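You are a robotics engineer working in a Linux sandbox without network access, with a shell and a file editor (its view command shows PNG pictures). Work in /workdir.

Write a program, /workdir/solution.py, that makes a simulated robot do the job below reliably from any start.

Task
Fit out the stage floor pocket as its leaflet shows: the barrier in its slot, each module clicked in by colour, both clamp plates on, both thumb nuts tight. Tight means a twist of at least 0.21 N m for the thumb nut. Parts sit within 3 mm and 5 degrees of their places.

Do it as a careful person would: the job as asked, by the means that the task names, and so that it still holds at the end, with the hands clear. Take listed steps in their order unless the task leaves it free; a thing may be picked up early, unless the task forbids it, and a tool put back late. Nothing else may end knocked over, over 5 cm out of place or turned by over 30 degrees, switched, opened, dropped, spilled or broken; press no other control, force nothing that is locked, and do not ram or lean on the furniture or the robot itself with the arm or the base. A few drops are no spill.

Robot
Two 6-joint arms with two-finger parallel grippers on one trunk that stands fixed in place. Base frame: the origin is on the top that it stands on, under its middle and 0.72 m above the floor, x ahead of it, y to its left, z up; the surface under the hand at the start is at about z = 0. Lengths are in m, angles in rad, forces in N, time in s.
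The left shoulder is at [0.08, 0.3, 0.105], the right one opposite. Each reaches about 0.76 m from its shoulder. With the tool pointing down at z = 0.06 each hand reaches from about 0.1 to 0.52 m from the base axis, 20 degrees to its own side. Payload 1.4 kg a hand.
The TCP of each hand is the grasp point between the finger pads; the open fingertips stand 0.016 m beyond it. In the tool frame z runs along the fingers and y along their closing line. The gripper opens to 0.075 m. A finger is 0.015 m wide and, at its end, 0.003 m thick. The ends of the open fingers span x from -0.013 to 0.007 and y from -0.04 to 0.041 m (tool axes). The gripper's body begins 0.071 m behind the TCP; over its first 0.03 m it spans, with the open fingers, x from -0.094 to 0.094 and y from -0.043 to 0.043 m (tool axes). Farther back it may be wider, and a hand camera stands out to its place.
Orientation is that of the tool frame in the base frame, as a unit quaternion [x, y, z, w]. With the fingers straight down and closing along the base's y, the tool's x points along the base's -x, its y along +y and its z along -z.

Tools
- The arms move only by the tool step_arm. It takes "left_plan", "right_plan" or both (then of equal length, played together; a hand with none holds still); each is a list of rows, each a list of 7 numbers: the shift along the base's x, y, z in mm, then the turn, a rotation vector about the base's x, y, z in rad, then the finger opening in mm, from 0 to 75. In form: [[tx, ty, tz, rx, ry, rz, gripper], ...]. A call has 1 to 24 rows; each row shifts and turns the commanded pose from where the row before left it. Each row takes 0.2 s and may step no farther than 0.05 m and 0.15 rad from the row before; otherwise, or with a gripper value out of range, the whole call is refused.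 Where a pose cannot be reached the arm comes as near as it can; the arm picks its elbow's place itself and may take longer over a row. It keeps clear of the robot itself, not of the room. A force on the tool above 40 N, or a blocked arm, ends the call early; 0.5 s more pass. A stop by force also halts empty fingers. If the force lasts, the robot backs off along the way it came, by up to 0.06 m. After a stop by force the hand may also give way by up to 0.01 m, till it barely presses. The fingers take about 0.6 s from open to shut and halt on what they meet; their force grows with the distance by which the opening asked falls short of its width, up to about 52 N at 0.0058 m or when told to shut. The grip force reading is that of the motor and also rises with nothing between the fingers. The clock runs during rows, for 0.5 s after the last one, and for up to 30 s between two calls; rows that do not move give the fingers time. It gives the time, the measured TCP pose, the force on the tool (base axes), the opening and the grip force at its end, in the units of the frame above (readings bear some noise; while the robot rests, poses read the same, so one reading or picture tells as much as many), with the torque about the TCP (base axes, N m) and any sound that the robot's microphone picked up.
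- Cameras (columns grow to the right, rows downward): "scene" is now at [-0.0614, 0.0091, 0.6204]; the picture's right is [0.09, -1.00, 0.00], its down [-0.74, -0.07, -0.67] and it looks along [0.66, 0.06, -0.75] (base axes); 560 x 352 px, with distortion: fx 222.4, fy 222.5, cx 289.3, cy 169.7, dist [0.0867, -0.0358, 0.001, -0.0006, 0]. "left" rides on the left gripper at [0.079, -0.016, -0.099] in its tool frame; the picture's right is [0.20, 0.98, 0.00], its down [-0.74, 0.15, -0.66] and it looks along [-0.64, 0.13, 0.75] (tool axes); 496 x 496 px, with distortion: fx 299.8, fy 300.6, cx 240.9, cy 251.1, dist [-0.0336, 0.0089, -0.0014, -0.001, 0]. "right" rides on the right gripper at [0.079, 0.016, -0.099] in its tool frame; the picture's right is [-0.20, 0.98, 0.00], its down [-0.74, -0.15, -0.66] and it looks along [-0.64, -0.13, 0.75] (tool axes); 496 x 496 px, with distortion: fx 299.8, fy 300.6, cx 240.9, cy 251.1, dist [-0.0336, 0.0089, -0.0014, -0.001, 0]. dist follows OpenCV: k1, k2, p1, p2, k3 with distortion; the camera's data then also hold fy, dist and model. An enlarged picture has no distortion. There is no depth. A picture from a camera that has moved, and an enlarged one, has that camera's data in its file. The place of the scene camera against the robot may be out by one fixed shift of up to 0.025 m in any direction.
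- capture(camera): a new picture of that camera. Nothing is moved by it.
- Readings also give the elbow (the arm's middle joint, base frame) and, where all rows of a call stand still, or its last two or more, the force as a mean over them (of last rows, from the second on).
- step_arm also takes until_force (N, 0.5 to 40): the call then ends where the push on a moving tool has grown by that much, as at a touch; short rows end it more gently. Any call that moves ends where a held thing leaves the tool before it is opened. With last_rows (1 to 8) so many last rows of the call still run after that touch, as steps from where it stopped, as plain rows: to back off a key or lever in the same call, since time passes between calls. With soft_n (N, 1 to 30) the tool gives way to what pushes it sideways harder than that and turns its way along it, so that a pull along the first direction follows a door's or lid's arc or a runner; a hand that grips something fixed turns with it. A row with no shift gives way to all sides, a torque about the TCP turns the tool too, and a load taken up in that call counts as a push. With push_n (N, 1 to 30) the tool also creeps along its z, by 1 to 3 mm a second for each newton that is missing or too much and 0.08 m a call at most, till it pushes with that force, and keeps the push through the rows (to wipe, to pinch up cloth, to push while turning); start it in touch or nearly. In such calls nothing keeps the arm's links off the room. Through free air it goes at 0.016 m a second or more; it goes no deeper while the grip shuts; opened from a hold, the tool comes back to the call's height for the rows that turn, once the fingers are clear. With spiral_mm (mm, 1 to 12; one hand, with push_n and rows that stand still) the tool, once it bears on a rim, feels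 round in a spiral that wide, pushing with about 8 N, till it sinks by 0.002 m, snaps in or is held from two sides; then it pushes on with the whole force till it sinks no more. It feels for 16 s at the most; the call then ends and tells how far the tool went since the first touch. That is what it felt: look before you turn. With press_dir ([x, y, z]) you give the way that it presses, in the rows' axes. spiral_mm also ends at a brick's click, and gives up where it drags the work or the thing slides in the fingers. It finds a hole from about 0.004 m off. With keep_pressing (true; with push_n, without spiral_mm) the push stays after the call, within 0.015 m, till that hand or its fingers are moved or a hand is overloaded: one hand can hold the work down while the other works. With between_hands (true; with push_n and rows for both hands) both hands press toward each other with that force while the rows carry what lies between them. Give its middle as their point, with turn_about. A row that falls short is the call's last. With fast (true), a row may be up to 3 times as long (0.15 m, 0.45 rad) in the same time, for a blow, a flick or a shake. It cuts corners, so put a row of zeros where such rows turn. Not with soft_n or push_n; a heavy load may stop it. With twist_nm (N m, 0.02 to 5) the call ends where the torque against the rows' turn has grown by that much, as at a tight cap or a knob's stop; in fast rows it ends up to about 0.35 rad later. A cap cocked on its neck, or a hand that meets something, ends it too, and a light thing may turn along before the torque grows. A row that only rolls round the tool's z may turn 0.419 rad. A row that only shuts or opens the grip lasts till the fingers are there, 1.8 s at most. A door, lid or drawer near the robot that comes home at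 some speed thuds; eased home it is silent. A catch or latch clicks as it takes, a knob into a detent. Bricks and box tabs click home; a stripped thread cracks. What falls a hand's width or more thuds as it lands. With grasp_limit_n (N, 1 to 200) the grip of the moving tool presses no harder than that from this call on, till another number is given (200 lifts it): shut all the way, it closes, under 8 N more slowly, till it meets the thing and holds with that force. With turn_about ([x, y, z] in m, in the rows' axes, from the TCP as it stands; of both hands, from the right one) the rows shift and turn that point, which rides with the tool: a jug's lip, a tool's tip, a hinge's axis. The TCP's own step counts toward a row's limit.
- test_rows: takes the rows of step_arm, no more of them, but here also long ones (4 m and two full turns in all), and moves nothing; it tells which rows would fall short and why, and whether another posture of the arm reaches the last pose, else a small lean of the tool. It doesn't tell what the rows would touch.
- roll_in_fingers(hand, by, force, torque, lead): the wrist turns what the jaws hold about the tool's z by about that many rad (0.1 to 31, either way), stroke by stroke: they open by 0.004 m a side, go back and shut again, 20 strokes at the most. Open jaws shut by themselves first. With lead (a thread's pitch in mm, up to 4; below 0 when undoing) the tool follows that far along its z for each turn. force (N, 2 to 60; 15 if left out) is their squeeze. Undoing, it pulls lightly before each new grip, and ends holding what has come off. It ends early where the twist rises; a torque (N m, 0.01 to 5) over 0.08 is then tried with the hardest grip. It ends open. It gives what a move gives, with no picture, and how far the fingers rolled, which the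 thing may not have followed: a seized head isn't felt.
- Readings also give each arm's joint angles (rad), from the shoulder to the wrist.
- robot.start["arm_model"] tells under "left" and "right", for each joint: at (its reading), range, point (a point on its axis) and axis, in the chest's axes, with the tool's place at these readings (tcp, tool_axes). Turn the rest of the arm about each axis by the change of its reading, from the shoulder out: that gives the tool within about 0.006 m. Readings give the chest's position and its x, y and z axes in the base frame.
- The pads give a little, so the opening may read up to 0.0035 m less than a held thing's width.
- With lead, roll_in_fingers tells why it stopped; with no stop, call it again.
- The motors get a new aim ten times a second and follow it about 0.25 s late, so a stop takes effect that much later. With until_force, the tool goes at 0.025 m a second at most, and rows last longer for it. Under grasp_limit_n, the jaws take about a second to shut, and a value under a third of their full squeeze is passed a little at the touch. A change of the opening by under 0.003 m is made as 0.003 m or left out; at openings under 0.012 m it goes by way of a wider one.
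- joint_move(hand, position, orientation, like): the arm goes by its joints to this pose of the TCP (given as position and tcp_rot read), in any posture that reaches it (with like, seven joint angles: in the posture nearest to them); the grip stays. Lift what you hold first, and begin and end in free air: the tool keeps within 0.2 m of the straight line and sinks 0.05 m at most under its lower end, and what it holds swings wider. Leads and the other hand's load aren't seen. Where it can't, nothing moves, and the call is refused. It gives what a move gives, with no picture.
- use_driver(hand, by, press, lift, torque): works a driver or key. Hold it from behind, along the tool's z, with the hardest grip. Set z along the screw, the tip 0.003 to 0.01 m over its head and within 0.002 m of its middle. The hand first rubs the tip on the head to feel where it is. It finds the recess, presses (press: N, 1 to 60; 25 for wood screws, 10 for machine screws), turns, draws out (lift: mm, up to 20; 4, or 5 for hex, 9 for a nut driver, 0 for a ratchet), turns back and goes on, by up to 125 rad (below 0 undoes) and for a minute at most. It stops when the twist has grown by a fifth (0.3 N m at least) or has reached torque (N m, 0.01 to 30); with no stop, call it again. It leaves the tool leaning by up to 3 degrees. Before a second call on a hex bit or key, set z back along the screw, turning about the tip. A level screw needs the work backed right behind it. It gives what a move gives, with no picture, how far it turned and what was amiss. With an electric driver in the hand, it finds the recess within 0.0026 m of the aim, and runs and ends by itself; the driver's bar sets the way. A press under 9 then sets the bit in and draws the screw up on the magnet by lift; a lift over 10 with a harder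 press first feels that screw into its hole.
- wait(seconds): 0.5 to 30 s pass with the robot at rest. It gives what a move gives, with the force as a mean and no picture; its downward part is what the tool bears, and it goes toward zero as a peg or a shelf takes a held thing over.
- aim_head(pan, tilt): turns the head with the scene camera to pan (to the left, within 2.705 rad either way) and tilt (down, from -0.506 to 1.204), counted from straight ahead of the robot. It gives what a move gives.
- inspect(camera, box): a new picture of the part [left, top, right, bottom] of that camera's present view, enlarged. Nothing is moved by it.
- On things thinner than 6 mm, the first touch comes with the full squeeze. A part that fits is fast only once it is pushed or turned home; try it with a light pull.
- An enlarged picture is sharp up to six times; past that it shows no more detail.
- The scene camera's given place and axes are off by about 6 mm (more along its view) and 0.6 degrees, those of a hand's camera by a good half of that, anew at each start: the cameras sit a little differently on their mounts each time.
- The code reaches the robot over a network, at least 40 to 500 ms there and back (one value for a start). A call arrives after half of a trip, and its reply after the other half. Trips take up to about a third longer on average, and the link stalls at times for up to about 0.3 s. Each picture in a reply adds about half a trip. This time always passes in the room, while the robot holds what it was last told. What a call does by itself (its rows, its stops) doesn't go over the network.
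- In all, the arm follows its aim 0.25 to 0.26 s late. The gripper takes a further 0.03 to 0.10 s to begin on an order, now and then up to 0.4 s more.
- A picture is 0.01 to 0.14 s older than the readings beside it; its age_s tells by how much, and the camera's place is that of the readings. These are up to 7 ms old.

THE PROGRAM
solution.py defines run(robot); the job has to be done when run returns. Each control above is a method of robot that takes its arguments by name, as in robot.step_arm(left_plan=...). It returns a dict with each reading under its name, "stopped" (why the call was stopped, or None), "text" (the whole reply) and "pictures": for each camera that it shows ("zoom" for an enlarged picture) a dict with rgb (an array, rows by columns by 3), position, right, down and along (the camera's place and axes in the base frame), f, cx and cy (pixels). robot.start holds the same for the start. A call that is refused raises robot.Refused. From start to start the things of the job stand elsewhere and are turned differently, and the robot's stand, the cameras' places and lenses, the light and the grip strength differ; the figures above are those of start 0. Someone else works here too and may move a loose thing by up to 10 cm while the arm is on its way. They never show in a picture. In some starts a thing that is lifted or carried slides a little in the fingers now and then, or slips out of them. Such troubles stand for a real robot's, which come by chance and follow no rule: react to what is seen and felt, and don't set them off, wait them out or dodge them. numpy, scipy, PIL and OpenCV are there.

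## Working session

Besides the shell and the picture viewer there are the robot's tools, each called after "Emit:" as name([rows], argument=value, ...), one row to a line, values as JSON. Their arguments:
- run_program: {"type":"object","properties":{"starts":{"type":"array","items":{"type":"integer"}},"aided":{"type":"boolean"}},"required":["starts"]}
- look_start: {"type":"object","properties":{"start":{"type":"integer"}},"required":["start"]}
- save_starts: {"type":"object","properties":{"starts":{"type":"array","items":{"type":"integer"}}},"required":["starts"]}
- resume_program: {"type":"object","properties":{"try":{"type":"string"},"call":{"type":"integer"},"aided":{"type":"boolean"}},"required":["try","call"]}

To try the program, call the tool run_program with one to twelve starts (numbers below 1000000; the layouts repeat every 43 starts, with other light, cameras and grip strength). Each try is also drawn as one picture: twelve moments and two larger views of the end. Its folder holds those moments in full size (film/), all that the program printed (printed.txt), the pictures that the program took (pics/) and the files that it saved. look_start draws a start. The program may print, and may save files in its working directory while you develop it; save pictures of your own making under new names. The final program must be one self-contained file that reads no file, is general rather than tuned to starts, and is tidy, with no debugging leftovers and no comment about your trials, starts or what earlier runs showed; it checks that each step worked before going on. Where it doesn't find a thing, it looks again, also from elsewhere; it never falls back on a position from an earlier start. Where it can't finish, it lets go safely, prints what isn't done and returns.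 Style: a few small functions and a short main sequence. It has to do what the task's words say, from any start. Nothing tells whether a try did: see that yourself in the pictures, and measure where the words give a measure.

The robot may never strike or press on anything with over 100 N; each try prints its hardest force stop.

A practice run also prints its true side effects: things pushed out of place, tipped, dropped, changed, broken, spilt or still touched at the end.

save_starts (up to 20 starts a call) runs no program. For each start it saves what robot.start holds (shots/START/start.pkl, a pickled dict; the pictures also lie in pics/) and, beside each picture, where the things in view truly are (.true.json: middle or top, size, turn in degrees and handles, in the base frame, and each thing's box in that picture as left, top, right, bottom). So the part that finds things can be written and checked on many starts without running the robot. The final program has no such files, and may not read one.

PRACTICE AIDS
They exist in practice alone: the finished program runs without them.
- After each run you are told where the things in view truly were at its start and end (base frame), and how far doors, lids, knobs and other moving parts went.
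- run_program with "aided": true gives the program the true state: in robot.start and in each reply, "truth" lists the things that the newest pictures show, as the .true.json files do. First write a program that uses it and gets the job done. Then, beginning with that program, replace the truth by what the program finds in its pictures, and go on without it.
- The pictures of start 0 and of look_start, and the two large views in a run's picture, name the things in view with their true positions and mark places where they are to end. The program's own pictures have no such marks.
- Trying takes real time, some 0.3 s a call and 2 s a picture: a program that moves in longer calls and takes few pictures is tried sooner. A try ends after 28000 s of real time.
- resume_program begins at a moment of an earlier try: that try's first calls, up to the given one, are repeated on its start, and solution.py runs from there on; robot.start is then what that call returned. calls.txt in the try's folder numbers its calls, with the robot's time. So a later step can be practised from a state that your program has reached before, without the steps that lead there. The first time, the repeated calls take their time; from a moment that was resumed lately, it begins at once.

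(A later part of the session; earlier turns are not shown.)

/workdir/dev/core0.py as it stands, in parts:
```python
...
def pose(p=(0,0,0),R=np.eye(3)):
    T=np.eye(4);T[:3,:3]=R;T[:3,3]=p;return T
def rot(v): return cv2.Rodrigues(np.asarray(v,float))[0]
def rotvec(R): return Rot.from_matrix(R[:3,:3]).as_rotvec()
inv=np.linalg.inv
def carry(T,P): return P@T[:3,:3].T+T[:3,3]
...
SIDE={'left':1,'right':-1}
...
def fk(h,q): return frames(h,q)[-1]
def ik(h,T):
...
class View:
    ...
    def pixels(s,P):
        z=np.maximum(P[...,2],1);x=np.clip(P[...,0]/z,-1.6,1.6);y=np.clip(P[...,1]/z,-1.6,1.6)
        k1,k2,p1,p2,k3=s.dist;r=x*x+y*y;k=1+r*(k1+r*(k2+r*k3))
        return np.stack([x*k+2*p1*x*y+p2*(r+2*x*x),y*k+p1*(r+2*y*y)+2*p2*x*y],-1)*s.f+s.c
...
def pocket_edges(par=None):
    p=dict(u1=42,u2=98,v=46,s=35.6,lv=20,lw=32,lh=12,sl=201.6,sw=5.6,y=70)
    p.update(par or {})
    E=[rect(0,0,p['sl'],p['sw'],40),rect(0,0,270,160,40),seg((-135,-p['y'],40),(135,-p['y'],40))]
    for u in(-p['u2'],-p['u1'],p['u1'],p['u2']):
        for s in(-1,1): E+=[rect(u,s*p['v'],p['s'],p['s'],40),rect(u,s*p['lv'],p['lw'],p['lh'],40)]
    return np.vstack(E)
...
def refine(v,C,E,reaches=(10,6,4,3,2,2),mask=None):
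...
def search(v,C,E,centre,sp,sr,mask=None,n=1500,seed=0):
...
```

Emit:
run_program(starts=[0,2,4])

```text
start 0: the program ran to its end; ended at 86 s after 92 calls; force stops 0; side effects: none; picture: runs/005_start0/film.png
truly, at the start (base frame, m): red barrier middle [0.245, 0.191, 0.027], turned -102.0 degrees; clamp plate middle [0.433, 0.407, 0.02], turned -95.0 degrees; clamp plate middle [0.461, -0.213, 0.02], turned -90.0 degrees; red audio module middle [0.177, -0.195, 0.017], turned -16.0 degrees; blue audio module middle [0.14, 0.238, 0.017], turned -103.0 degrees; yellow audio module middle [0.221, 0.343, 0.023], turned -49.0 degrees; green audio module middle [0.223, -0.058, 0.017], turned -171.0 degrees; orange power module middle [0.314, 0.319, 0.023], turned -128.0 degrees; white power module middle [0.272, -0.128, 0.017], turned 121.0 degrees; white power module middle [0.356, 0.392, 0.023], turned -74.0 degrees; orange power module middle [0.334, -0.099, 0.023], turned -100.0 degrees; thumb nut middle [0.286, -0.287, 0.009], turned -169.0 degrees; batten rest middle [0.461, -0.213, 0.008], turned -90.0 degrees; batten rest middle [0.433, 0.407, 0.008], turned -95.0 degrees; slotted block middle [0.245, 0.191, 0.01], turned -102.0 degrees; floor pocket middle [0.38, 0.1, 0.043], turned -90.0 degrees
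truly, at the end (base frame, m): red barrier middle [0.245, 0.191, 0.027], turned -102.0 degrees; clamp plate middle [0.433, 0.407, 0.02], turned -95.0 degrees; clamp plate middle [0.461, -0.213, 0.02], turned -90.0 degrees; red audio module middle [0.177, -0.195, 0.017], turned -16.0 degrees; blue audio module middle [0.14, 0.238, 0.017], turned -103.0 degrees; yellow audio module middle [0.221, 0.343, 0.023], turned -49.0 degrees; green audio module middle [0.223, -0.058, 0.017], turned -171.0 degrees; orange power module middle [0.314, 0.319, 0.023], turned -128.0 degrees; white power module middle [0.272, -0.128, 0.017], turned 121.0 degrees; white power module middle [0.356, 0.392, 0.023], turned -74.0 degrees; orange power module middle [0.334, -0.099, 0.023], turned -100.0 degrees; thumb nut middle [0.253, 0.472, 0.009], turned 85.0 degrees; thumb nut middle [0.286, -0.287, 0.009], turned -169.0 degrees; slotted block middle [0.245, 0.191, 0.01], turned -102.0 degrees; batten rest middle [0.433, 0.407, 0.008], turned -95.0 degrees; batten rest middle [0.461, -0.213, 0.008], turned -90.0 degrees
.37  1.35 -1.87 -4.29 -9.9 ] [-4.0, 1.3, -2.0] None []
left [-0.    0.05  1.68  1.42  1.57 -0.  ] [ -1.72   2.23   0.53  -1.76  -3.6  -12.61] [-0.1, -0.4, -2.5] None []
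right [0.62 0.42 1.29 1.43 1.57 0.1 ] [-0.08  1.69 -0.51 -0.47 -0.91 -0.85] [4.0, 3.7, 2.0] None []
right [0.81 0.8  0.76 1.58 1.57 0.11] [-1.32 -4.43  6.3  -3.56 -0.79 -0.8 ] [-5.7, -6.1, -4.1] None ['row 6 (row 6: joint 4 at its end (1 is at the shoulder); short by 0.009 m and 0.017 rad)']
right [0.82 0.81 0.76 1.58 1.58 0.12] [-1.43 -4.85  6.69 -3.44 -1.04 -1.08] [-4.8, -4.8, -2.1] None []
right [0.82 0.8  0.76 1.57 1.59 0.06] [-1.31 -4.56  6.19 -3.13 -0.97  0.58] [-3.6, -5.0, -2.1] None []
right [0.81 0.8  0.75 1.58 1.56 0.13] [-0.83 -4.4   7.12 -3.96  0.91 -1.15] [-1.5, -1.7, -0.8] None []
right [0.81 0.81 0.78 1.59 1.55 0.08] [-0.89 -4.85  5.39 -3.9   0.78  0.62] [-1.9, -1.0, 0.0] None []
right [0.83 0.8  0.76 1.58 1.57 0.13] [-1.23 -4.3   6.49 -3.62  0.13 -1.14] [-1.8, -2.7, -0.7] None []
right [0.81 0.8  0.76 1.59 1.55 0.12] [-0.32 -4.39  6.63 -4.01  1.02 -0.63] [-1.8, -0.7, 0.5] None []
right [0.83 0.78 0.73 1.59 1.62 0.09] [-1.07 -3.31  7.62 -4.13 -1.56  0.69] [-0.8, -0.8, -1.0] None []
right [0.79 0.81 0.75 1.57 1.56 0.12] [-0.62 -4.56  6.08 -2.95  0.95 -0.92] [-5.9, -4.1, -2.4] None []
right [0.8  0.8  0.76 1.56 1.56 0.09] [-0.93 -4.34  5.56 -2.54  0.91  0.74] [-1.6, -1.3, 0.9] None []
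right [0.81 0.79 0.75 1.61 1.57 0.11] [-1.1  -3.36  6.2  -5.13  0.59 -0.22] [1.4, 0.5, 0.8] None ['row 1 (row 1: joint 4 at its end (1 is at the shoulder); short by 0.005 m and 0.017 rad)']
right [0.81 0.8  0.76 1.59 1.58 0.09] [-1.45 -3.85  6.17 -4.07  0.25  0.42] [1.3, 1.3, 1.0] None []
right [0.82 0.79 0.75 1.56 1.56 0.14] [-1.39 -3.73  6.98 -3.57  0.88 -1.03] [1.6, 1.4, 1.2] None []
right [0.79 0.8  0.74 1.58 1.59 0.11] [-0.56 -4.26  7.79 -4.65 -0.55  0.4 ] [-3.7, -2.7, -1.4] None []
right [0.8  0.8  0.77 1.59 1.61 0.11] [-1.05 -4.31  6.32 -5.27 -0.98 -0.25] [1.3, 0.9, 1.3] None []
right [ 0.9   0.7   0.94  1.5   1.57 -0.85] [-1.67 -0.19  3.63 -1.59 -0.22  0.53] [5.4, 7.4, 2.0] None []
right [0.75 0.58 1.13 1.12 1.62 0.75] [-0.31 -0.03  3.29 -1.6  -0.52 -2.14] [5.9, 5.9, 1.7] None []
right [ 0.91  0.61  1.1   1.18  1.6  -1.18] [-1.79 -1.81  5.02 -3.37 -0.58  1.03] [-1.7, -2.0, -2.6] None []
right [ 0.85  0.49  1.27  1.38  1.57 -0.2 ] [-0.79 -0.23  2.93 -3.76  0.41 -2.5 ] [4.1, 5.3, 0.7] None []
right [0.   0.04 1.76 1.34 1.57 0.  ] [-1.38  0.54  0.36 -1.1   0.58 -2.12] [4.6, 0.4, 1.4] None []

start 2: the program ran to its end; ended at 91 s after 92 calls; force stops 0; side effects: none; picture: runs/005_start2/film.png
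truly, at the start (base frame, m): red barrier middle [0.219, 0.118, 0.027], turned -80.0 degrees; clamp plate middle [0.465, 0.415, 0.02], turned -88.0 degrees; clamp plate middle [0.547, -0.162, 0.02], turned -76.0 degrees; red audio module middle [0.079, -0.084, 0.017], turned -38.0 degrees; blue audio module middle [0.159, 0.304, 0.017], turned 141.0 degrees; yellow audio module middle [0.23, 0.399, 0.017], turned -3.0 degrees; green audio module middle [0.17, -0.064, 0.017], turned 2.0 degrees; orange power module middle [0.39, 0.338, 0.017], turned -4.0 degrees; white power module middle [0.42, -0.18, 0.023], turned -97.0 degrees; white power module middle [0.282, 0.295, 0.017], turned -66.0 degrees; orange power module middle [0.246, -0.077, 0.023], turned -88.0 degrees; thumb nut middle [0.339, 0.39, 0.009], turned 74.0 degrees; thumb nut middle [0.261, -0.132, 0.009], turned 177.0 degrees; batten rest middle [0.465, 0.415, 0.008], turned -88.0 degrees; floor pocket middle [0.38, 0.1, 0.043], turned -90.0 degrees; batten rest middle [0.547, -0.162, 0.008], turned -76.0 degrees
truly, at the end (base frame, m): red barrier middle [0.219, 0.118, 0.027], turned -80.0 degrees; clamp plate middle [0.465, 0.415, 0.02], turned -88.0 degrees; clamp plate middle [0.547, -0.162, 0.02], turned -76.0 degrees; red audio module middle [0.079, -0.084, 0.017], turned -38.0 degrees; blue audio module middle [0.159, 0.304, 0.017], turned 141.0 degrees; yellow audio module middle [0.23, 0.399, 0.017], turned -3.0 degrees; green audio module middle [0.17, -0.064, 0.017], turned 2.0 degrees; orange power module middle [0.39, 0.338, 0.017], turned -4.0 degrees; white power module middle [0.42, -0.18, 0.023], turned -97.0 degrees; white power module middle [0.282, 0.295, 0.017], turned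 -66.0 degrees; orange power module middle [0.246, -0.077, 0.023], turned -88.0 degrees; thumb nut middle [0.339, 0.39, 0.009], turned 74.0 degrees; thumb nut middle [0.261, -0.132, 0.009], turned 177.0 degrees; batten rest middle [0.465, 0.415, 0.008], turned -88.0 degrees; slotted block middle [0.219, 0.118, 0.01], turned -80.0 degrees; floor pocket middle [0.38, 0.1, 0.043], turned -90.0 degrees
-12.51] [-4.4, 0.5, -1.5] None []
left [ 0.41  0.12  1.68  1.34  1.57 -0.11] [-2.26 -0.37  1.12 -2.16 -4.51 -9.79] [-3.5, 0.8, -3.1] None []
left [-0.    0.05  1.68  1.42  1.57 -0.  ] [ -1.89   2.34   0.25  -1.99  -3.71 -12.49] [0.4, -0.5, -2.5] None []
right [0.62 0.42 1.29 1.43 1.57 0.1 ] [-0.19  1.   -0.1  -0.82 -0.79 -0.67] [2.9, 2.2, 1.3] None []
right [0.81 0.8  0.76 1.58 1.57 0.11] [-2.18 -6.04  8.25 -3.84 -0.79 -0.91] [-5.3, -6.5, -3.2] None ['row 6 (row 6: joint 4 at its end (1 is at the shoulder); short by 0.018 m and 0.035 rad)']
right [0.82 0.81 0.76 1.58 1.58 0.12] [-2.52 -6.23  8.29 -3.79 -1.15 -1.08] [-6.2, -7.3, -2.5] None []
right [0.82 0.8  0.76 1.57 1.59 0.06] [-2.22 -5.76  7.28 -3.25 -0.74  0.41] [-4.3, -4.5, -3.5] None []
right [0.81 0.8  0.75 1.58 1.56 0.13] [-1.68 -5.6   8.21 -3.96  0.91 -1.55] [-4.4, -3.9, -2.4] None []
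right [0.81 0.81 0.78 1.59 1.55 0.08] [-1.69 -6.05  6.99 -4.02  0.95  0.5 ] [0.7, 1.2, 1.3] None []
right [0.83 0.8  0.76 1.58 1.57 0.13] [-2.32 -5.5   8.33 -3.73  0.13 -1.14] [-2.7, -3.6, -1.8] None []
right [0.81 0.8  0.76 1.59 1.55 0.12] [-1.4  -5.59  8.34 -4.12  0.74 -0.68] [-2.0, -1.9, -1.5] None []
right [0.83 0.78 0.73 1.59 1.62 0.09] [-2.16 -4.51  8.94 -4.3  -1.44  0.69] [-2.3, -2.6, -2.7] None []
right [0.79 0.81 0.75 1.57 1.56 0.12] [-1.42 -5.88  7.8  -3.18  0.95 -0.92] [-2.2, -1.1, -0.8] None []
right [0.8  0.8  0.76 1.56 1.56 0.09] [-1.84 -5.77  7.45 -2.77  0.68  0.63] [-1.8, -1.1, 0.1] None []
right [0.81 0.79 0.75 1.61 1.57 0.11] [-2.02 -4.85  8.61 -5.19  0.48 -0.33] [5.0, 4.3, 1.1] None []
right [0.81 0.8  0.76 1.59 1.58 0.09] [-2.37 -5.29  8.   -4.07  0.07  0.76] [-0.1, -1.1, -1.2] None []
right [0.82 0.79 0.75 1.56 1.56 0.14] [-2.19 -5.17  8.07 -2.59  0.77 -0.86] [-3.5, -3.8, -1.6] None []
right [0.79 0.8  0.74 1.58 1.59 0.11] [-1.3  -5.58  7.79 -3.67 -0.55  0.69] [-4.6, -3.6, -3.1] None []
right [0.8  0.8  0.77 1.59 1.61 0.11] [-1.57 -5.74  7.41 -4.35 -0.69  0.04] [0.8, 1.1, 1.4] None []
right [ 0.9   0.7   0.94  1.5   1.57 -0.85] [-2.3  -1.62  4.03 -0.33  0.58  1.73] [5.7, 4.9, 2.3] None []
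right [0.75 0.58 1.13 1.12 1.62 0.75] [-1.34 -1.52  3.52  0.11 -1.27 -1.97] [6.3, 5.6, 2.1] None []
right [ 0.91  0.61  1.1   1.18  1.6  -1.18] [-2.19 -3.41  5.13 -2.11 -0.18  1.95] [-2.4, -2.2, -1.6] None []
right [ 0.85  0.49  1.27  1.38  1.57 -0.2 ] [-1.48 -1.55  2.93 -1.98  0.7  -2.27] [3.9, 5.1, 2.2] None []
right [0.   0.04 1.76 1.34 1.57 0.  ] [-3.5   1.57 -2.22  0.56  0.81 -3.32] [5.2, 0.0, 1.8] None []

start 4: the program ran to its end; ended at 97 s after 92 calls; force stops 0; side effects: none; picture: runs/005_start4/film.png
truly, at the start (base frame, m): red barrier middle [0.226, 0.104, 0.027], turned -65.0 degrees; clamp plate middle [0.485, 0.42, 0.02], turned -81.0 degrees; clamp plate middle [0.478, -0.216, 0.02], turned -104.0 degrees; red audio module middle [0.233, -0.243, 0.017], turned -135.0 degrees; blue audio module middle [0.23, 0.254, 0.017], turned 67.0 degrees; green audio module middle [0.141, -0.005, 0.017], turned -91.0 degrees; orange power module middle [0.384, 0.302, 0.017], turned -173.0 degrees; white power module middle [0.381, -0.14, 0.017], turned 103.0 degrees; white power module middle [0.327, 0.366, 0.017], turned -45.0 degrees; orange power module middle [0.245, -0.059, 0.017], turned -40.0 degrees; thumb nut middle [0.187, -0.155, 0.009], turned 93.0 degrees; batten rest middle [0.478, -0.216, 0.008], turned -104.0 degrees; batten rest middle [0.485, 0.42, 0.008], turned -81.0 degrees; floor pocket middle [0.38, 0.1, 0.043], turned -90.0 degrees; slotted block middle [0.226, 0.104, 0.01], turned -65.0 degrees; floor pocket leaflet middle [0.659, 0.052, 0.133], turned -86.0 degrees
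truly, at the end (base frame, m): red barrier middle [0.226, 0.104, 0.027], turned -65.0 degrees; clamp plate middle [0.485, 0.42, 0.02], turned -81.0 degrees; clamp plate middle [0.478, -0.216, 0.02], turned -104.0 degrees; red audio module middle [0.233, -0.243, 0.017], turned -135.0 degrees; blue audio module middle [0.23, 0.254, 0.017], turned 67.0 degrees; green audio module middle [0.141, -0.005, 0.017], turned -91.0 degrees; orange power module middle [0.384, 0.302, 0.017], turned -173.0 degrees; white power module middle [0.381, -0.14, 0.017], turned 103.0 degrees; white power module middle [0.327, 0.366, 0.017], turned -45.0 degrees; orange power module middle [0.245, -0.059, 0.017], turned -40.0 degrees; thumb nut middle [0.333, 0.503, 0.009], turned 9.0 degrees; thumb nut middle [0.187, -0.155, 0.009], turned 93.0 degrees; batten rest middle [0.478, -0.216, 0.008], turned -104.0 degrees; batten rest middle [0.485, 0.42, 0.008], turned -81.0 degrees; floor pocket middle [0.38, 0.1, 0.043], turned -90.0 degrees; slotted block middle [0.226, 0.104, 0.01], turned -65.0 degrees
1.58 -12.57] [-3.9, 1.2, -1.4] None []
left [ 0.41  0.12  1.68  1.34  1.57 -0.11] [-2.49 -0.54  1.63 -2.27 -4.4  -9.79] [-3.2, 1.3, -1.8] None []
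left [-0.    0.05  1.68  1.42  1.57 -0.  ] [ -1.72   1.83   0.65  -1.99  -3.48 -12.49] [0.0, 0.5, -2.9] None []
right [0.62 0.42 1.29 1.43 1.57 0.1 ] [-0.08  1.    0.01 -0.7  -0.91 -0.67] [3.9, 2.9, 0.8] None []
right [0.81 0.8  0.76 1.58 1.57 0.11] [-0.98 -4.66  6.53 -3.39 -0.79 -0.63] [-5.4, -6.4, -4.0] None ['row 6 (row 6: joint 4 at its end (1 is at the shoulder); short by 0.009 m and 0.017 rad)']
right [0.82 0.81 0.76 1.58 1.58 0.12] [-1.2  -4.51  6.29 -3.27 -0.92 -0.56] [-5.7, -5.8, -3.9] None []
right [0.82 0.8  0.76 1.57 1.59 0.06] [-1.13 -4.21  5.91 -2.96 -1.08  0.53] [-3.0, -3.4, -0.9] None []
right [0.81 0.8  0.75 1.58 1.56 0.13] [-0.71 -4.06  6.84 -3.67  0.79 -1.32] [-1.9, -1.8, -1.7] None []
right [0.81 0.81 0.78 1.59 1.55 0.08] [-0.72 -4.5   5.79 -3.73  0.95  0.62] [1.5, 1.1, 2.2] None []
right [0.83 0.8  0.76 1.58 1.57 0.13] [-1.23 -3.96  6.72 -3.33  0.24 -0.91] [-4.3, -5.1, -3.3] None []
right [0.81 0.8  0.76 1.59 1.55 0.12] [-0.72 -4.04  6.51 -3.84  0.85 -0.4 ] [-1.0, 0.0, -0.2] None []
right [0.83 0.78 0.73 1.59 1.62 0.09] [-1.24 -3.08  7.22 -3.9  -1.16  0.57] [-1.7, -3.3, -3.6] None []
right [0.79 0.81 0.75 1.57 1.56 0.12] [-0.62 -4.45  5.91 -2.66  1.12 -0.52] [-3.0, -2.9, -1.5] None []
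right [0.8  0.8  0.76 1.56 1.56 0.09] [-1.04 -4.23  5.33 -2.26  0.8   0.74] [0.5, -0.5, 1.5] None []
right [0.81 0.79 0.75 1.61 1.57 0.11] [-1.21 -3.25  7.18 -4.73  0.48 -0.45] [5.6, 4.9, 2.0] None []
right [0.81 0.8  0.76 1.59 1.58 0.09] [-1.28 -3.74  6.69 -3.55  0.19  0.71] [0.5, 0.8, 0.3] None []
right [0.82 0.79 0.75 1.56 1.56 0.14] [-1.28 -3.62  5.83 -2.19  0.77 -0.75] [-2.1, -3.3, -1.8] None []
right [0.79 0.8  0.74 1.58 1.59 0.11] [-0.5  -4.15  6.59 -3.16 -0.55  0.8 ] [-4.7, -4.5, -3.6] None []
right [0.8  0.8  0.77 1.59 1.61 0.11] [-0.88 -4.2   6.44 -3.84 -0.69  0.04] [0.6, 0.7, 0.5] None []
right [ 0.9   0.7   0.94  1.5   1.57 -0.85] [-1.38 -0.3   2.89 -0.38  0.58  1.84] [6.3, 6.4, 1.6] None []
right [0.75 0.58 1.13 1.12 1.62 0.75] [-0.6  -0.03  2.32 -0.11 -0.92 -2.08] [4.9, 6.2, 2.2] None []
right [ 0.91  0.61  1.1   1.18  1.6  -1.18] [-1.28 -1.92  4.33 -2.39 -0.01  1.72] [-1.7, -3.7, -1.8] None []
right [ 0.85  0.49  1.27  1.38  1.57 -0.2 ] [-0.67 -0.35  2.12 -2.27  0.81 -2.1 ] [3.7, 4.5, 1.1] None []
right [0.   0.04 1.76 1.34 1.57 0.  ] [-1.78  1.23 -1.02  0.56  0.99 -2.01] [3.3, -0.7, 2.3] None []
```

```bash
cd /workdir && ls -l --time-style=full-iso runs/005_start*/log.pkl runs/005_start*/solution.py runs/005_start*/pics/000_left.png | awk '{print $7,$9}'; head -6 runs/005_start0/printed.txt
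cat > dev/t2.py <<'EOF'
import sys;sys.path[:0]=['dev','.']
from core0 import *
import pickle,time
PK=pose((380,100,0),rot(-np.pi/2*Z));E=pocket_edges();out=[]
for s in(0,2,4):
  L=pickle.load(open(f'runs/005_start{s}/log.pkl','rb'))
  for h,qc,r,cap in L:
    if cap is None: continue
    v=View(cap['pictures'][h]);q=np.delete(r[h+'_joint angles'],2)
    T=v.pose@inv(pose((78.8,-16.5*SIDE[h],-99.8),Rot.from_matrix(np.array([[.203*SIDE[h],-.738,-.6435],[.9792,.153*SIDE[h],.1335*SIDE[h]],[0,-.657,.7537]])).as_matrix()))
    C=search(v,inv(v.pose)@PK,E,carry(inv(v.pose)@T,np.array([0,0,-60.])),4,0.04)
    C,ok,res,k=refine(v,C,E)
    true=PK@inv(C)@inv(v.pose)@T
    out.append((s,h,qc,q,T,true,(k>.2).sum(),C,ok.sum()))
pickle.dump(out,open('/tmp/err.pkl','wb'))
for s,h,qc,q,T,true,n,C,m in out:
    if s==2: print(h[0],q,'dp',true[:3,3]-T[:3,3],'dq',np.degrees(ik(h,true)-ik(h,T)),n,m)
EOF
python3 dev/t2.py
```

```text
14:11:03.106916477 runs/005_start0/log.pkl
00:00:00.000000000 runs/005_start0/pics/000_left.png
14:08:51.566028370 runs/005_start0/solution.py
14:11:18.702917135 runs/005_start2/log.pkl
00:00:00.000000000 runs/005_start2/pics/000_left.png
14:08:57.875368352 runs/005_start2/solution.py
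14:11:17.050917065 runs/005_start4/log.pkl
00:00:00.000000000 runs/005_start4/pics/000_left.png
14:08:57.549072909 runs/005_start4/solution.py
left [0.41 0.31 1.44 1.39 1.57 0.41] [-0.28  1.42 -0.94 -0.96 -1.02 -2.06] [5.3, -1.8, 1.8] None []
left [0.55 0.42 1.37 1.35 1.57 0.55] [-0.29 -1.31  1.53  1.   -0.79 -1.61] [-5.4, 3.5, -1.7] None []
left [0.56 0.43 1.37 1.32 1.59 0.56] [-0.42 -1.08  1.07  1.54 -1.07 -1.11] [-5.6, 3.1, -2.2] None []
left [0.55 0.43 1.37 1.36 1.57 0.56] [-0.03 -0.91  0.93 -0.27 -0.02 -0.83] [-4.0, 2.9, -2.7] None []
left [0.54 0.42 1.36 1.36 1.57 0.55] [ 0.11 -0.39  1.46 -0.63  0.08  0.06] [-2.4, 2.3, -3.1] None []
left [0.54 0.42 1.37 1.34 1.6  0.57] [ 0.09 -0.32  0.89  0.19 -1.14 -1.21] [-3.6, 1.2, -2.1] None []
l [0.4  0.33 1.43 1.37 1.55 0.39] dp [ 2.75 -4.14 -3.16] dq [ 1.32 -0.68  1.25 -2.24  1.98  1.46] 603 686
l [0.55 0.4  1.4  1.37 1.56 0.53] dp [ 1.34 -3.97 -3.69] dq [ 1.27 -0.54  1.21 -1.98  1.94  1.34] 594 796
l [0.55 0.41 1.39 1.34 1.57 0.55] dp [ 1.4  -4.18 -3.06] dq [ 1.24 -0.55  1.13 -1.91  1.88  1.38] 595 794
l [0.55 0.41 1.39 1.35 1.57 0.56] dp [ 2.29 -4.39 -3.3 ] dq [ 1.27 -0.48  1.06 -2.04  2.05  1.39] 597 791
l [0.55 0.41 1.38 1.35 1.57 0.55] dp [ 1.81 -5.22 -3.54] dq [ 1.43 -0.55  1.2  -2.19  2.08  1.48] 589 792
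l [0.55 0.41 1.38 1.34 1.58 0.56] dp [ 0.58 -5.41 -3.34] dq [ 1.5  -0.53  1.18 -1.96  1.93  1.4 ] 593 791
l [0.53 0.41 1.38 1.34 1.58 0.56] dp [ 0.68 -5.58 -3.64] dq [ 1.56 -0.44  1.12 -1.93  2.02  1.41] 592 787
l [0.57 0.41 1.38 1.37 1.58 0.56] dp [ 2.78 -4.86 -3.97] dq [ 1.26 -0.45  1.14 -2.28  2.    1.43] 608 802
l [0.56 0.41 1.38 1.37 1.57 0.55] dp [ 0.81 -5.21 -3.88] dq [ 1.64 -0.49  1.18 -1.99  2.32  1.55] 605 800
l [0.56 0.41 1.38 1.37 1.57 0.55] dp [ 0.54 -5.44 -3.63] dq [ 1.57 -0.51  1.18 -1.96  2.05  1.52] 598 800
l [0.56 0.41 1.38 1.35 1.57 0.55] dp [ 1.18 -4.94 -2.74] dq [ 1.37 -0.53  1.03 -1.86  1.94  1.52] 616 802
l [0.56 0.41 1.38 1.35 1.56 0.55] dp [ 2.23 -3.96 -3.29] dq [ 1.29 -0.46  1.02 -1.94  2.27  1.52] 616 804
l [0.56 0.41 1.37 1.35 1.57 0.55] dp [ 0.49 -5.51 -3.18] dq [ 1.55 -0.55  1.15 -1.93  2.02  1.48] 621 804
l [0.56 0.41 1.37 1.35 1.58 0.55] dp [ 0.99 -5.54 -3.35] dq [ 1.45 -0.5   1.14 -2.01  1.91  1.5 ] 616 800
l [0.55 0.41 1.37 1.35 1.57 0.54] dp [ 1.37 -5.98 -3.27] dq [ 1.61 -0.55  1.14 -2.15  2.18  1.58] 610 797
l [0.55 0.41 1.37 1.35 1.55 0.53] dp [ 1.6  -4.93 -3.18] dq [ 1.47 -0.47  1.   -1.94  2.22  1.48] 616 805
l [ 0.66  0.42  1.36  1.35  1.56 -0.34] dp [-1.   -5.89 -2.78] dq [ 1.67 -0.82  1.71 -2.4   2.14  2.06] 596 713
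l [ 0.7   0.66  1.02  1.43  1.56 -1.  ] dp [-2.24 -5.73 -1.68] dq [ 1.48 -1.34  2.78 -2.98  1.95  1.84] 387 476
l [0.31 0.44 1.36 1.35 1.56 1.32] dp [ 2.02 -2.86 -3.18] dq [ 1.07 -0.56  1.18 -1.93  1.71  0.59] 401 471
l [ 0.41  0.34  1.43  1.37  1.56 -1.12] dp [-1.05 -4.62 -1.14] dq [ 1.61 -1.43  2.36 -2.68  1.93  2.01] 661 815
l [0.62 0.36 1.43 1.51 1.79 0.12] dp [ 1.51 -7.2  -3.68] dq [ 1.71 -0.4   1.08 -2.16  1.78  1.91] 502 767
l [ 0.71 -0.04  1.93  0.99  1.8  -1.01] dp [-4.31 -4.76  0.61] dq [ 2.32 -0.75  1.26 -1.25  2.5   2.49] 717 793
l [0.37 0.11 1.79 0.9  1.22 0.24] dp [-0.26 -3.65 -1.64] dq [ 1.65 -0.81  0.92 -1.53  2.59  1.  ] 622 752
l [ 0.37  0.11  1.7   1.31  1.49 -0.28] dp [ 0.07 -6.01 -1.01] dq [ 2.12 -0.93  1.07 -1.8   2.02  2.18] 560 815
r [0.62 0.44 1.29 1.42 1.56 0.09] dp [-6.75 -3.62  0.46] dq [ 0.15 -1.78  2.46 -0.58  0.26  1.14] 379 590
r [0.77 0.69 0.91 1.51 1.56 0.09] dp [-5.52 -5.74 -1.09] dq [-0.   -2.32  4.16 -1.54  0.35  0.99] 507 772
r [0.78 0.7  0.9  1.51 1.56 0.1 ] dp [-5.33 -5.93 -0.83] dq [-0.06 -2.39  4.22 -1.57  0.28  0.96] 510 773
r [0.78 0.7  0.89 1.51 1.58 0.07] dp [-5.48 -5.73 -0.97] dq [-0.02 -2.26  4.07 -1.45  0.33  1.12] 498 773
r [0.78 0.7  0.89 1.51 1.57 0.1 ] dp [-5.7  -5.21 -1.11] dq [ 0.19 -2.25  4.06 -1.5   0.59  0.9 ] 506 768
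r [0.78 0.7  0.9  1.51 1.57 0.09] dp [-5.72 -5.01 -0.8 ] dq [ 0.2  -2.16  3.84 -1.36  0.6   1.12] 492 770
r [0.79 0.7  0.9  1.51 1.57 0.11] dp [-5.1  -6.2  -1.21] dq [ 0.02 -2.25  4.08 -1.46  0.55  0.96] 503 777
r [0.78 0.7  0.9  1.51 1.56 0.11] dp [-6.59 -4.53 -0.97] dq [ 0.36 -2.21  3.97 -1.41  0.61  1.02] 503 779
r [0.79 0.7  0.89 1.51 1.6  0.1 ] dp [-5.67 -5.31 -1.89] dq [ 0.05 -2.21  4.2  -1.58  0.31  1.14] 492 762
r [0.77 0.7  0.89 1.51 1.58 0.1 ] dp [-7.14 -4.78 -0.85] dq [ 0.36 -2.28  4.08 -1.34  0.59  0.97] 500 757
r [0.77 0.7  0.89 1.51 1.58 0.1 ] dp [-6.14 -5.95 -0.82] dq [ 0.13 -2.27  4.05 -1.29  0.6   1.13] 505 758
r [0.77 0.7  0.9  1.52 1.58 0.1 ] dp [-5.06 -5.48 -1.66] dq [ 0.06 -2.11  3.96 -1.48  0.55  1.07] 484 756
r [0.77 0.7  0.9  1.51 1.58 0.1 ] dp [-5.25 -5.67 -1.24] dq [ 0.01 -2.14  3.91 -1.38  0.45  1.16] 490 757
r [0.78 0.7  0.89 1.51 1.58 0.13] dp [-5.62 -6.46 -1.2 ] dq [ 0.07 -2.3   4.19 -1.4   0.65  1.03] 501 759
r [0.77 0.7  0.87 1.51 1.58 0.12] dp [-7.91 -4.15 -1.15] dq [ 0.41 -2.53  4.56 -1.67  0.4   1.13] 514 764
r [0.77 0.7  0.9  1.51 1.6  0.12] dp [-7.31 -3.86 -0.8 ] dq [ 0.35 -2.18  3.89 -1.31  0.3   1.11] 481 747
r [ 0.86  0.67  1.01  1.5   1.58 -0.81] dp [ 1.54 -9.81 -1.23] dq [-0.88 -0.43  1.26  0.26  0.61  0.33] 619 815
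r [0.73 0.56 1.19 1.12 1.6  0.71] dp [-10.41  -0.98  -4.51] dq [ 0.99 -1.69  3.54 -1.32  0.64  1.02] 475 566
r [ 0.88  0.55  1.19  1.15  1.6  -1.15] dp [  3.16 -10.73  -2.99] dq [-1.03 -0.23  0.93  0.43  0.41 -0.15] 687 815
r [ 0.82  0.47  1.32  1.35  1.58 -0.24] dp [-4.43 -6.12 -0.9 ] dq [ 0.08 -1.43  2.38 -0.57  0.58  0.44] 533 815
```

```bash
cd /workdir
cat > dev/t3.py <<'EOF'
import sys;sys.path[:0]=['dev','.']
from core0 import *
import pickle
for s in(0,4):
  L=pickle.load(open(f'runs/005_start{s}/log.pkl','rb'))
  pq=None
  for h,qc,r,cap in L[:19]:
    q=np.delete(r[h+'_joint angles'],2)
    if pq is not None: print('dcmd',np.degrees(qc-pc).round(1),'dq',np.degrees(q-pq).round(1),'err',np.degrees(q-qc).round(1),r['time'])
    pq,pc=q,qc
  print()
EOF
python3 dev/t3.py
```

```text
dcmd [ 8.3  6.4 -4.2 -2.1  0.   8.3] dq [ 8.3  3.7 -1.8 -0.2  0.2  8.8] err [-0.3 -1.3  1.5  1.  -0.8 -1.6] 2.8
dcmd [ 0.2  0.6  0.2 -1.6  1.1  0.5] dq [ 0.1  0.8 -0.2 -1.   0.8  1. ] err [-0.4 -1.1  1.1  1.5 -1.1 -1.1] 3.6
dcmd [-0.6 -0.2  0.   1.9 -1.1  0.1] dq [-0.2  0.  -0.1  0.1  0.   0.4] err [-0.  -0.9  0.9 -0.3 -0.  -0.8] 5.1
dcmd [-0.1 -0.5 -0.6  0.4  0.  -1. ] dq [ 0.   0.  -0.1  0.   0.1 -0.1] err [ 0.1 -0.4  1.5 -0.6  0.1  0.1] 5.9
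dcmd [-0.  -0.1  0.3 -1.   1.5  1.6] dq [-0.1  0.  -0.2 -0.2  0.3  0.3] err [ 0.1 -0.3  0.9  0.2 -1.1 -1.2] 7.4
dcmd [-1.4 -1.1 -0.1 -0.2 -1.3 -0.9] dq [-1.   0.   0.   0.  -0.1  0. ] err [ 0.4  0.8  1.   0.4  0.  -0.3] 8.2
dcmd [ 3.4  0.5 -0.1  3.   0.5  0.5] dq [ 2.5 -0.2  0.1  1.4  0.1  0. ] err [-0.5  0.1  1.3 -1.2 -0.4 -0.8] 9.7
dcmd [-1.8 -0.4  0.4 -2.3 -2.2 -1.6] dq [-1.   0.1 -0.1 -0.1 -0.7 -0.1] err [0.4 0.6 0.8 1.  1.2 0.8] 10.5
dcmd [ 0.3  0.5 -0.2 -0.   1.5  0.2] dq [ 0.   0.   0.  -0.1  0.1  0. ] err [ 0.   0.1  1.   0.9 -0.3  0.5] 11.9
dcmd [ 0.5  1.3  0.3 -1.1  0.8  0. ] dq [ 0.3  0.   0.  -1.1  0.2  0. ] err [-0.1 -1.2  0.7  1.  -0.9  0.5] 12.8
dcmd [ 0.2 -1.4  0.4  1.  -2.4  0.2] dq [ 0.   0.   0.  -0.1 -0.5  0. ] err [-0.3  0.2  0.3 -0.1  1.   0.3] 14.2
dcmd [-0.6  0.9 -1.3 -1.3  1.7 -0.2] dq [-0.2  0.1 -0.7  0.   0.2  0. ] err [ 0.1 -0.7  0.9  1.2 -0.5  0.5] 15.1
dcmd [ 0.1  0.3 -0.5  1.6  1.2  0.2] dq [ 0.   0.  -0.1  0.   0.8  0. ] err [-0.1 -1.   1.3 -0.4 -0.9  0.3] 16.5
dcmd [-0.7 -0.   1.3  0.8 -1.9 -1.4] dq [-0.2  0.   0.   0.3 -0.2 -0.7] err [ 0.5 -1.  -0.1 -0.9  0.7  1. ] 17.4
dcmd [ 0.5 -0.8  0.4 -0.8 -1.5  0.3] dq [ 0.   0.   0.1  0.  -1.3 -0.2] err [ 0.  -0.2 -0.3 -0.   0.9  0.5] 18.8
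dcmd [  6.6   1.2  -1.9   0.2   2.  -52. ] dq [  6.1   0.1  -0.3  -0.1   0.2 -50.5] err [-0.6 -1.3  1.2 -0.3 -0.8  1.9] 21.5
dcmd [  2.2  13.9 -19.3   5.4   0.  -37.8] dq [  2.2  14.  -19.6   5.    0.1 -37.8] err [-0.6 -1.2  0.9 -0.8 -0.7  2. ] 23.5
dcmd [-23.3 -15.2  21.2  -6.    0.  136.7] dq [-22.4 -12.5  19.4  -4.4  -0.1 132.5] err [ 0.3  1.5 -0.9  0.9 -0.8 -2.3] 29.9

dcmd [ 8.3  6.4 -4.2 -2.1  0.   8.3] dq [ 8.3  3.5 -1.7  0.   0.2  8.8] err [-0.3 -1.1  1.2  1.3 -0.8 -1.7] 3.0
dcmd [ 0.2  0.6  0.2 -1.6  1.1  0.5] dq [ 0.1  0.7 -0.3 -1.1  1.   1.1] err [-0.4 -1.   0.7  1.8 -0.9 -1.1] 4.1
dcmd [-0.6 -0.2  0.   1.9 -1.1  0.1] dq [-0.2  0.  -0.1 -0.3  0.1  0.2] err [-0.  -0.8  0.5 -0.5  0.3 -1.1] 5.8
dcmd [-0.1 -0.5 -0.6  0.4  0.  -1. ] dq [-0.1  0.  -0.4  0.2  0.  -0.1] err [ 0.1 -0.3  0.7 -0.6  0.3 -0.1] 6.8
dcmd [-0.  -0.1  0.3 -1.   1.5  1.6] dq [ 0.   0.   0.  -0.2  0.2  0.4] err [ 0.1 -0.2  0.4  0.2 -1.  -1.3] 8.4
dcmd [-1.4 -1.1 -0.1 -0.2 -1.3 -0.9] dq [-0.9  0.   0.   0.  -0.1  0. ] err [ 0.5  0.9  0.5  0.4  0.2 -0.3] 9.7
dcmd [ 3.4  0.5 -0.1  3.   0.5  0.5] dq [ 2.6 -0.1  0.1  1.1  0.   0. ] err [-0.3  0.3  0.8 -1.4 -0.4 -0.9] 11.3
dcmd [-1.8 -0.4  0.4 -2.3 -2.2 -1.6] dq [-1.1  0.  -0.1 -0.2 -0.6 -0.1] err [0.5 0.6 0.3 0.6 1.3 0.6] 12.4
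dcmd [ 0.3  0.5 -0.2 -0.   1.5  0.2] dq [0. 0. 0. 0. 0. 0.] err [ 0.2  0.2  0.5  0.7 -0.3  0.4] 14.1
dcmd [ 0.5  1.3  0.3 -1.1  0.8  0. ] dq [ 0.2  0.1  0.  -0.8  0.1  0. ] err [-0.1 -1.   0.2  1.  -1.   0.4] 15.1
dcmd [ 0.2 -1.4  0.4  1.  -2.4  0.2] dq [ 0.1 -0.1  0.   0.  -0.2  0. ] err [-0.2  0.2 -0.3 -0.   1.2  0.2] 16.7
dcmd [-0.6  0.9 -1.3 -1.3  1.7 -0.2] dq [-0.3  0.1 -0.2  0.   0.2  0. ] err [ 0.1 -0.6  0.9  1.3 -0.3  0.4] 17.8
dcmd [ 0.1  0.3 -0.5  1.6  1.2  0.2] dq [ 0.1  0.  -0.1  0.   0.7  0. ] err [ 0.1 -0.9  1.3 -0.3 -0.9  0.2] 19.5
dcmd [-0.7 -0.   1.3  0.8 -1.9 -1.4] dq [-0.2  0.   0.   0.2 -0.2 -0.5] err [ 0.6 -0.9 -0.1 -0.9  0.8  1.1] 20.5
dcmd [ 0.5 -0.8  0.4 -0.8 -1.5  0.3] dq [-0.1  0.   0.  -0.1 -1.6 -0.1] err [ 0.  -0.1 -0.4 -0.1  0.8  0.6] 22.3
dcmd [  6.6   1.2  -1.9   0.2   2.  -52. ] dq [  6.2   0.1  -0.3  -0.1   0.3 -50.5] err [-0.4 -1.2  1.1 -0.4 -0.9  2.2] 25.2
dcmd [  2.2  13.9 -19.3   5.4   0.  -37.8] dq [  2.1  13.5 -19.1   4.4   0.2 -37.7] err [-0.6 -1.6  1.3 -1.5 -0.7  2.3] 27.4
dcmd [-23.3 -15.2  21.2  -6.    0.  136.7] dq [-22.3 -11.7  18.7  -4.3   0.  132.3] err [ 0.4  1.9 -1.2  0.3 -0.7 -2.2] 34.1
```

```bash
cd /workdir
grep -h -o '{"name": "floor pocket leaflet[^}]*}' shots/*/pics/000_scene.true.json
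cat dev/core0.py > solution.py; cat >> solution.py <<'EOF'
import pickle
def run(robot):
    LOG=[]
    Q=lambda r,h:np.delete(r[h+'_joint angles'],2)
    qc={h:Q(robot.start,h) for h in SIDE};last={}
    def go(h,q,g=75,hold=2):
        q=np.array(q,float)
        A=fk(h,qc[h]);B=fk(h,q)
        n=int(max(np.linalg.norm(B[:3,3]-A[:3,3])/30,np.abs(q-qc[h]).max()/0.08,np.linalg.norm(rotvec(B[:3,:3]@A[:3,:3].T))/.1))+1
        Ts=[fk(h,qc[h]+(q-qc[h])*k/n) for k in range(n+1)]
        rows=[list(b[:3,3]-a[:3,3])+list(rotvec(b[:3,:3]@a[:3,:3].T))+[g] for a,b in zip(Ts,Ts[1:])]+[[0]*6+[g]]*hold
        for i in range(0,len(rows),24): r=robot.step_arm(**{h+'_plan':rows[i:i+24]})
        qc[h]=q;last['r']=r
        odd=[r[k] for k in r if 'reach' in k]
        if odd or r['stopped']: print(h,q,r['stopped'],odd)
    def look(h,tag,cam=None,box=None):
        r=robot.inspect(camera=cam or h,box=box) if box else robot.capture(camera=cam or h)
        p=list(r['pictures'].values())[0]
        LOG.append((tag,h,last['r'],p));return View(p)
    def zoom(h,tag,v,P,r,cam=None):
        c=v.pixels(carry(inv(v.pose),np.array(P,float)))
        look(h,tag,cam,[int(max(c[0]-r,0)),int(max(c[1]-r,0)),int(min(c[0]+r,v.size[0])),int(min(c[1]+r,v.size[1]))])
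    D=rot(np.pi*Y)
    def at(h,p,yaw,tilt=(0,0)):
        q=ik(h,pose(p,rot(np.radians([*tilt,0]))@rot(np.radians(yaw)*Z)@D));assert q[3]<1.5 and abs(q[5])<2.03,q
        return q
    go('left',[0.1,0,1.4,1.0,1.57,0])
    for roll,g in((0.5,75),(0.5-1.57,75),(0.5-1.57,0),(0.5,0),(0.5,34)):
        go('left',[0.0,-0.2,1.3,0.5,0.15,roll],g,4)
        v=look('left','grip','scene')
        zoom('left','gripz',v,carry(fk('left',qc['left']),np.array([0,0,-80.])),70,'scene')
        look('left','hand')
    go('left',[0.1,0,1.4,1.0,1.57,0])
    for tag,p,yaw,P in(('orange',(314,319,80),0,(314,319,30)),('yellow',(221,343,80),-40,(221,343,30)),('nut',(253,472,60),30,(253,472,10)),('plate',(433,407,60),10,(433,407,20)),('bar',(245,191,90),-10,(245,191,30)),('bar2',(245,191,90),-100,(245,191,30)),('stud',(350,100,120),0,(334,100,65)),('stud2',(380,100,115),-20,(426,100,65))):
        go('left',at('left',p,yaw));v=look('left',tag);zoom('left',tag+'z',v,P,60)
    for tag,p,yaw,P in(('green',(223,-58,70),80,(223,-58,17)),('white',(272,-128,70),120,(272,-128,17)),('white2',(272,-128,70),30,(272,-128,17)),('red',(177,-195,70),-16,(177,-195,17)),('nut2',(300,-287,50),0,(286,-287,9))):
        go('right',at('right',(p[0],p[1],110),yaw),hold=0)
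        go('right',at('right',p,yaw));v=look('right',tag);zoom('right',tag+'z',v,P,60)
    pickle.dump(LOG,open('log.pkl','wb'))
EOF
python3 - <<'EOF'
import sys;sys.path[:0]=['dev','.']
from core0 import *
D=rot(np.pi*Y)
for h,p,yaw in [('left',(314,319,80),0),('left',(221,343,80),-40),('left',(253,472,60),30),('left',(433,407,60),10),('left',(245,191,90),-10),('left',(245,191,90),-100),('left',(350,100,120),0),('left',(380,100,115),-20),('right',(223,-58,110),80),('right',(272,-128,110),120),('right',(177,-195,110),-16),('right',(300,-287,110),0)]:
    print(ik(h,pose(p,rot(np.radians(yaw)*Z)@D)))
print(fk('left',[0.0,-0.2,1.3,0.5,0.15,0.5]))
EOF
```

```text
{"name": "floor pocket leaflet", "centre": [0.601, 0.193, 0.133], "size": [0.42, 0.193, 0.265], "yaw": -90.0, "tilt": 0, "foot_top_z": [0.0, 0.265], "box": [208, 15, 336, 128]}
{"name": "floor pocket leaflet", "centre": [0.629, 0.287, 0.133], "size": [0.42, 0.193, 0.265], "yaw": -98.0, "tilt": 0, "foot_top_z": [0.0, 0.265], "box": [249, 17, 387, 148]}
{"name": "floor pocket leaflet", "centre": [0.628, -0.105, 0.133], "size": [0.42, 0.193, 0.265], "yaw": -95.0, "tilt": 0, "foot_top_z": [0.0, 0.265], "box": [274, 25, 426, 141]}
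{"name": "floor pocket leaflet", "centre": [0.659, 0.052, 0.133], "size": [0.42, 0.193, 0.265], "yaw": -86.0, "tilt": 0, "foot_top_z": [0.0, 0.265], "box": [239, 49, 366, 142]}
{"name": "floor pocket leaflet", "centre": [0.655, 0.119, 0.133], "size": [0.42, 0.193, 0.265], "yaw": -83.0, "tilt": 0, "foot_top_z": [0.0, 0.265], "box": [196, 12, 334, 118]}
{"name": "floor pocket leaflet", "centre": [0.679, 0.241, 0.133], "size": [0.42, 0.193, 0.265], "yaw": -92.0, "tilt": 0, "foot_top_z": [0.0, 0.265], "box": [236, 51, 356, 154]}
{"name": "floor pocket leaflet", "centre": [0.677, 0.233, 0.133], "size": [0.42, 0.193, 0.265], "yaw": -90.0, "tilt": 0, "foot_top_z": [0.0, 0.265], "box": [157, -16, 310, 93]}
{"name": "floor pocket leaflet", "centre": [0.62, 0.008, 0.133], "size": [0.42, 0.193, 0.265], "yaw": -55.0, "tilt": 0, "foot_top_z": [0.0, 0.265], "box": [92, -16, 278, 157]}
[-0.06  0.12  1.88  1.14  1.57 -0.06]
[-0.08 -0.28  2.25  1.18  1.57 -0.77]
[-0.7   0.15  1.93  1.07  1.57 -0.17]
[-0.27  0.65  1.22  1.27  1.57 -0.09]
[ 0.47 -0.05  2.01  1.18  1.57  0.3 ]
[ 0.71 -0.14  2.09  1.19  1.57 -1.04]
[0.54 0.46 1.27 1.41 1.57 0.54]
[0.54 0.61 1.07 1.46 1.57 0.19]
[ 1.03  0.23  1.63  1.28  1.57 -0.36]
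[ 0.84  0.04  1.84  1.26  1.57 -1.26]
[ 0.53 -0.34  2.16  1.32  1.57  0.81]
[0.05 0.05 1.84 1.26 1.57 0.05]
[[ -0.5    0.85   0.15 295.53]
 [ -0.07   0.13  -0.99 132.32]
 [ -0.86  -0.5   -0.   487.47]
 [  0.     0.     0.     1.  ]]
```

```bash
cd /workdir && sed -i "s/\[0.0,-0.2,1.3,0.5,0.15,roll\]/[0.0,-0.1,1.8,0.35,0.15,roll]/; s/(0.5,75),(0.5-1.57,75),(0.5-1.57,0),(0.5,0),(0.5,34)/(-0.2,75),(1.37,75),(1.37,0),(-0.2,0),(-0.2,34)/" solution.py && python3 -c "
import sys;sys.path[:0]=['dev','.']
from core0 import *
print(fk('left',[0.0,-0.1,1.8,0.35,0.15,-0.2]),fk('left',[0.0,-0.1,1.8,0.35,0.15,1.37]))"
```

```text
[[ -0.28   0.95   0.13 379.85]
 [  0.03   0.15  -0.99 136.77]
 [ -0.96  -0.27  -0.07 307.78]
 [  0.     0.     0.     1.  ]] [[ -0.95  -0.28   0.13 350.19]
 [ -0.15   0.03  -0.99 129.03]
 [  0.27  -0.96  -0.07 361.9 ]
 [  0.     0.     0.     1.  ]]
```

Emit:
run_program(starts=[0])

```text
start 0: the program ran to its end; ended at 79 s after 66 calls; force stops 0; side effects: none; picture: runs/006_start0/film.png
truly, at the start (base frame, m): red barrier middle [0.245, 0.191, 0.027], turned -102.0 degrees; clamp plate middle [0.433, 0.407, 0.02], turned -95.0 degrees; clamp plate middle [0.461, -0.213, 0.02], turned -90.0 degrees; red audio module middle [0.177, -0.195, 0.017], turned -16.0 degrees; blue audio module middle [0.14, 0.238, 0.017], turned -103.0 degrees; yellow audio module middle [0.221, 0.343, 0.023], turned -49.0 degrees; green audio module middle [0.223, -0.058, 0.017], turned -171.0 degrees; orange power module middle [0.314, 0.319, 0.023], turned -128.0 degrees; white power module middle [0.272, -0.128, 0.017], turned 121.0 degrees; white power module middle [0.356, 0.392, 0.023], turned -74.0 degrees; orange power module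 middle [0.334, -0.099, 0.023], turned -100.0 degrees; thumb nut middle [0.286, -0.287, 0.009], turned -169.0 degrees; batten rest middle [0.461, -0.213, 0.008], turned -90.0 degrees; batten rest middle [0.433, 0.407, 0.008], turned -95.0 degrees; slotted block middle [0.245, 0.191, 0.01], turned -102.0 degrees; floor pocket middle [0.38, 0.1, 0.043], turned -90.0 degrees
truly, at the end (base frame, m): red barrier middle [0.245, 0.191, 0.027], turned -102.0 degrees; clamp plate middle [0.433, 0.407, 0.02], turned -95.0 degrees; clamp plate middle [0.461, -0.213, 0.02], turned -90.0 degrees; red audio module middle [0.177, -0.195, 0.017], turned -16.0 degrees; blue audio module middle [0.14, 0.238, 0.017], turned -103.0 degrees; green audio module middle [0.223, -0.058, 0.017], turned -171.0 degrees; orange power module middle [0.314, 0.319, 0.023], turned -128.0 degrees; white power module middle [0.272, -0.128, 0.017], turned 121.0 degrees; orange power module middle [0.334, -0.099, 0.023], turned -100.0 degrees; thumb nut middle [0.253, 0.472, 0.009], turned 85.0 degrees; thumb nut middle [0.286, -0.287, 0.009], turned -169.0 degrees; floor pocket middle [0.38, 0.1, 0.043], turned -90.0 degrees; batten rest middle [0.461, -0.213, 0.008], turned -90.0 degrees; slotted block middle [0.245, 0.191, 0.01], turned -102.0 degrees; floor pocket leaflet middle [0.645, 0.222, 0.133], turned -84.0 degrees
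```

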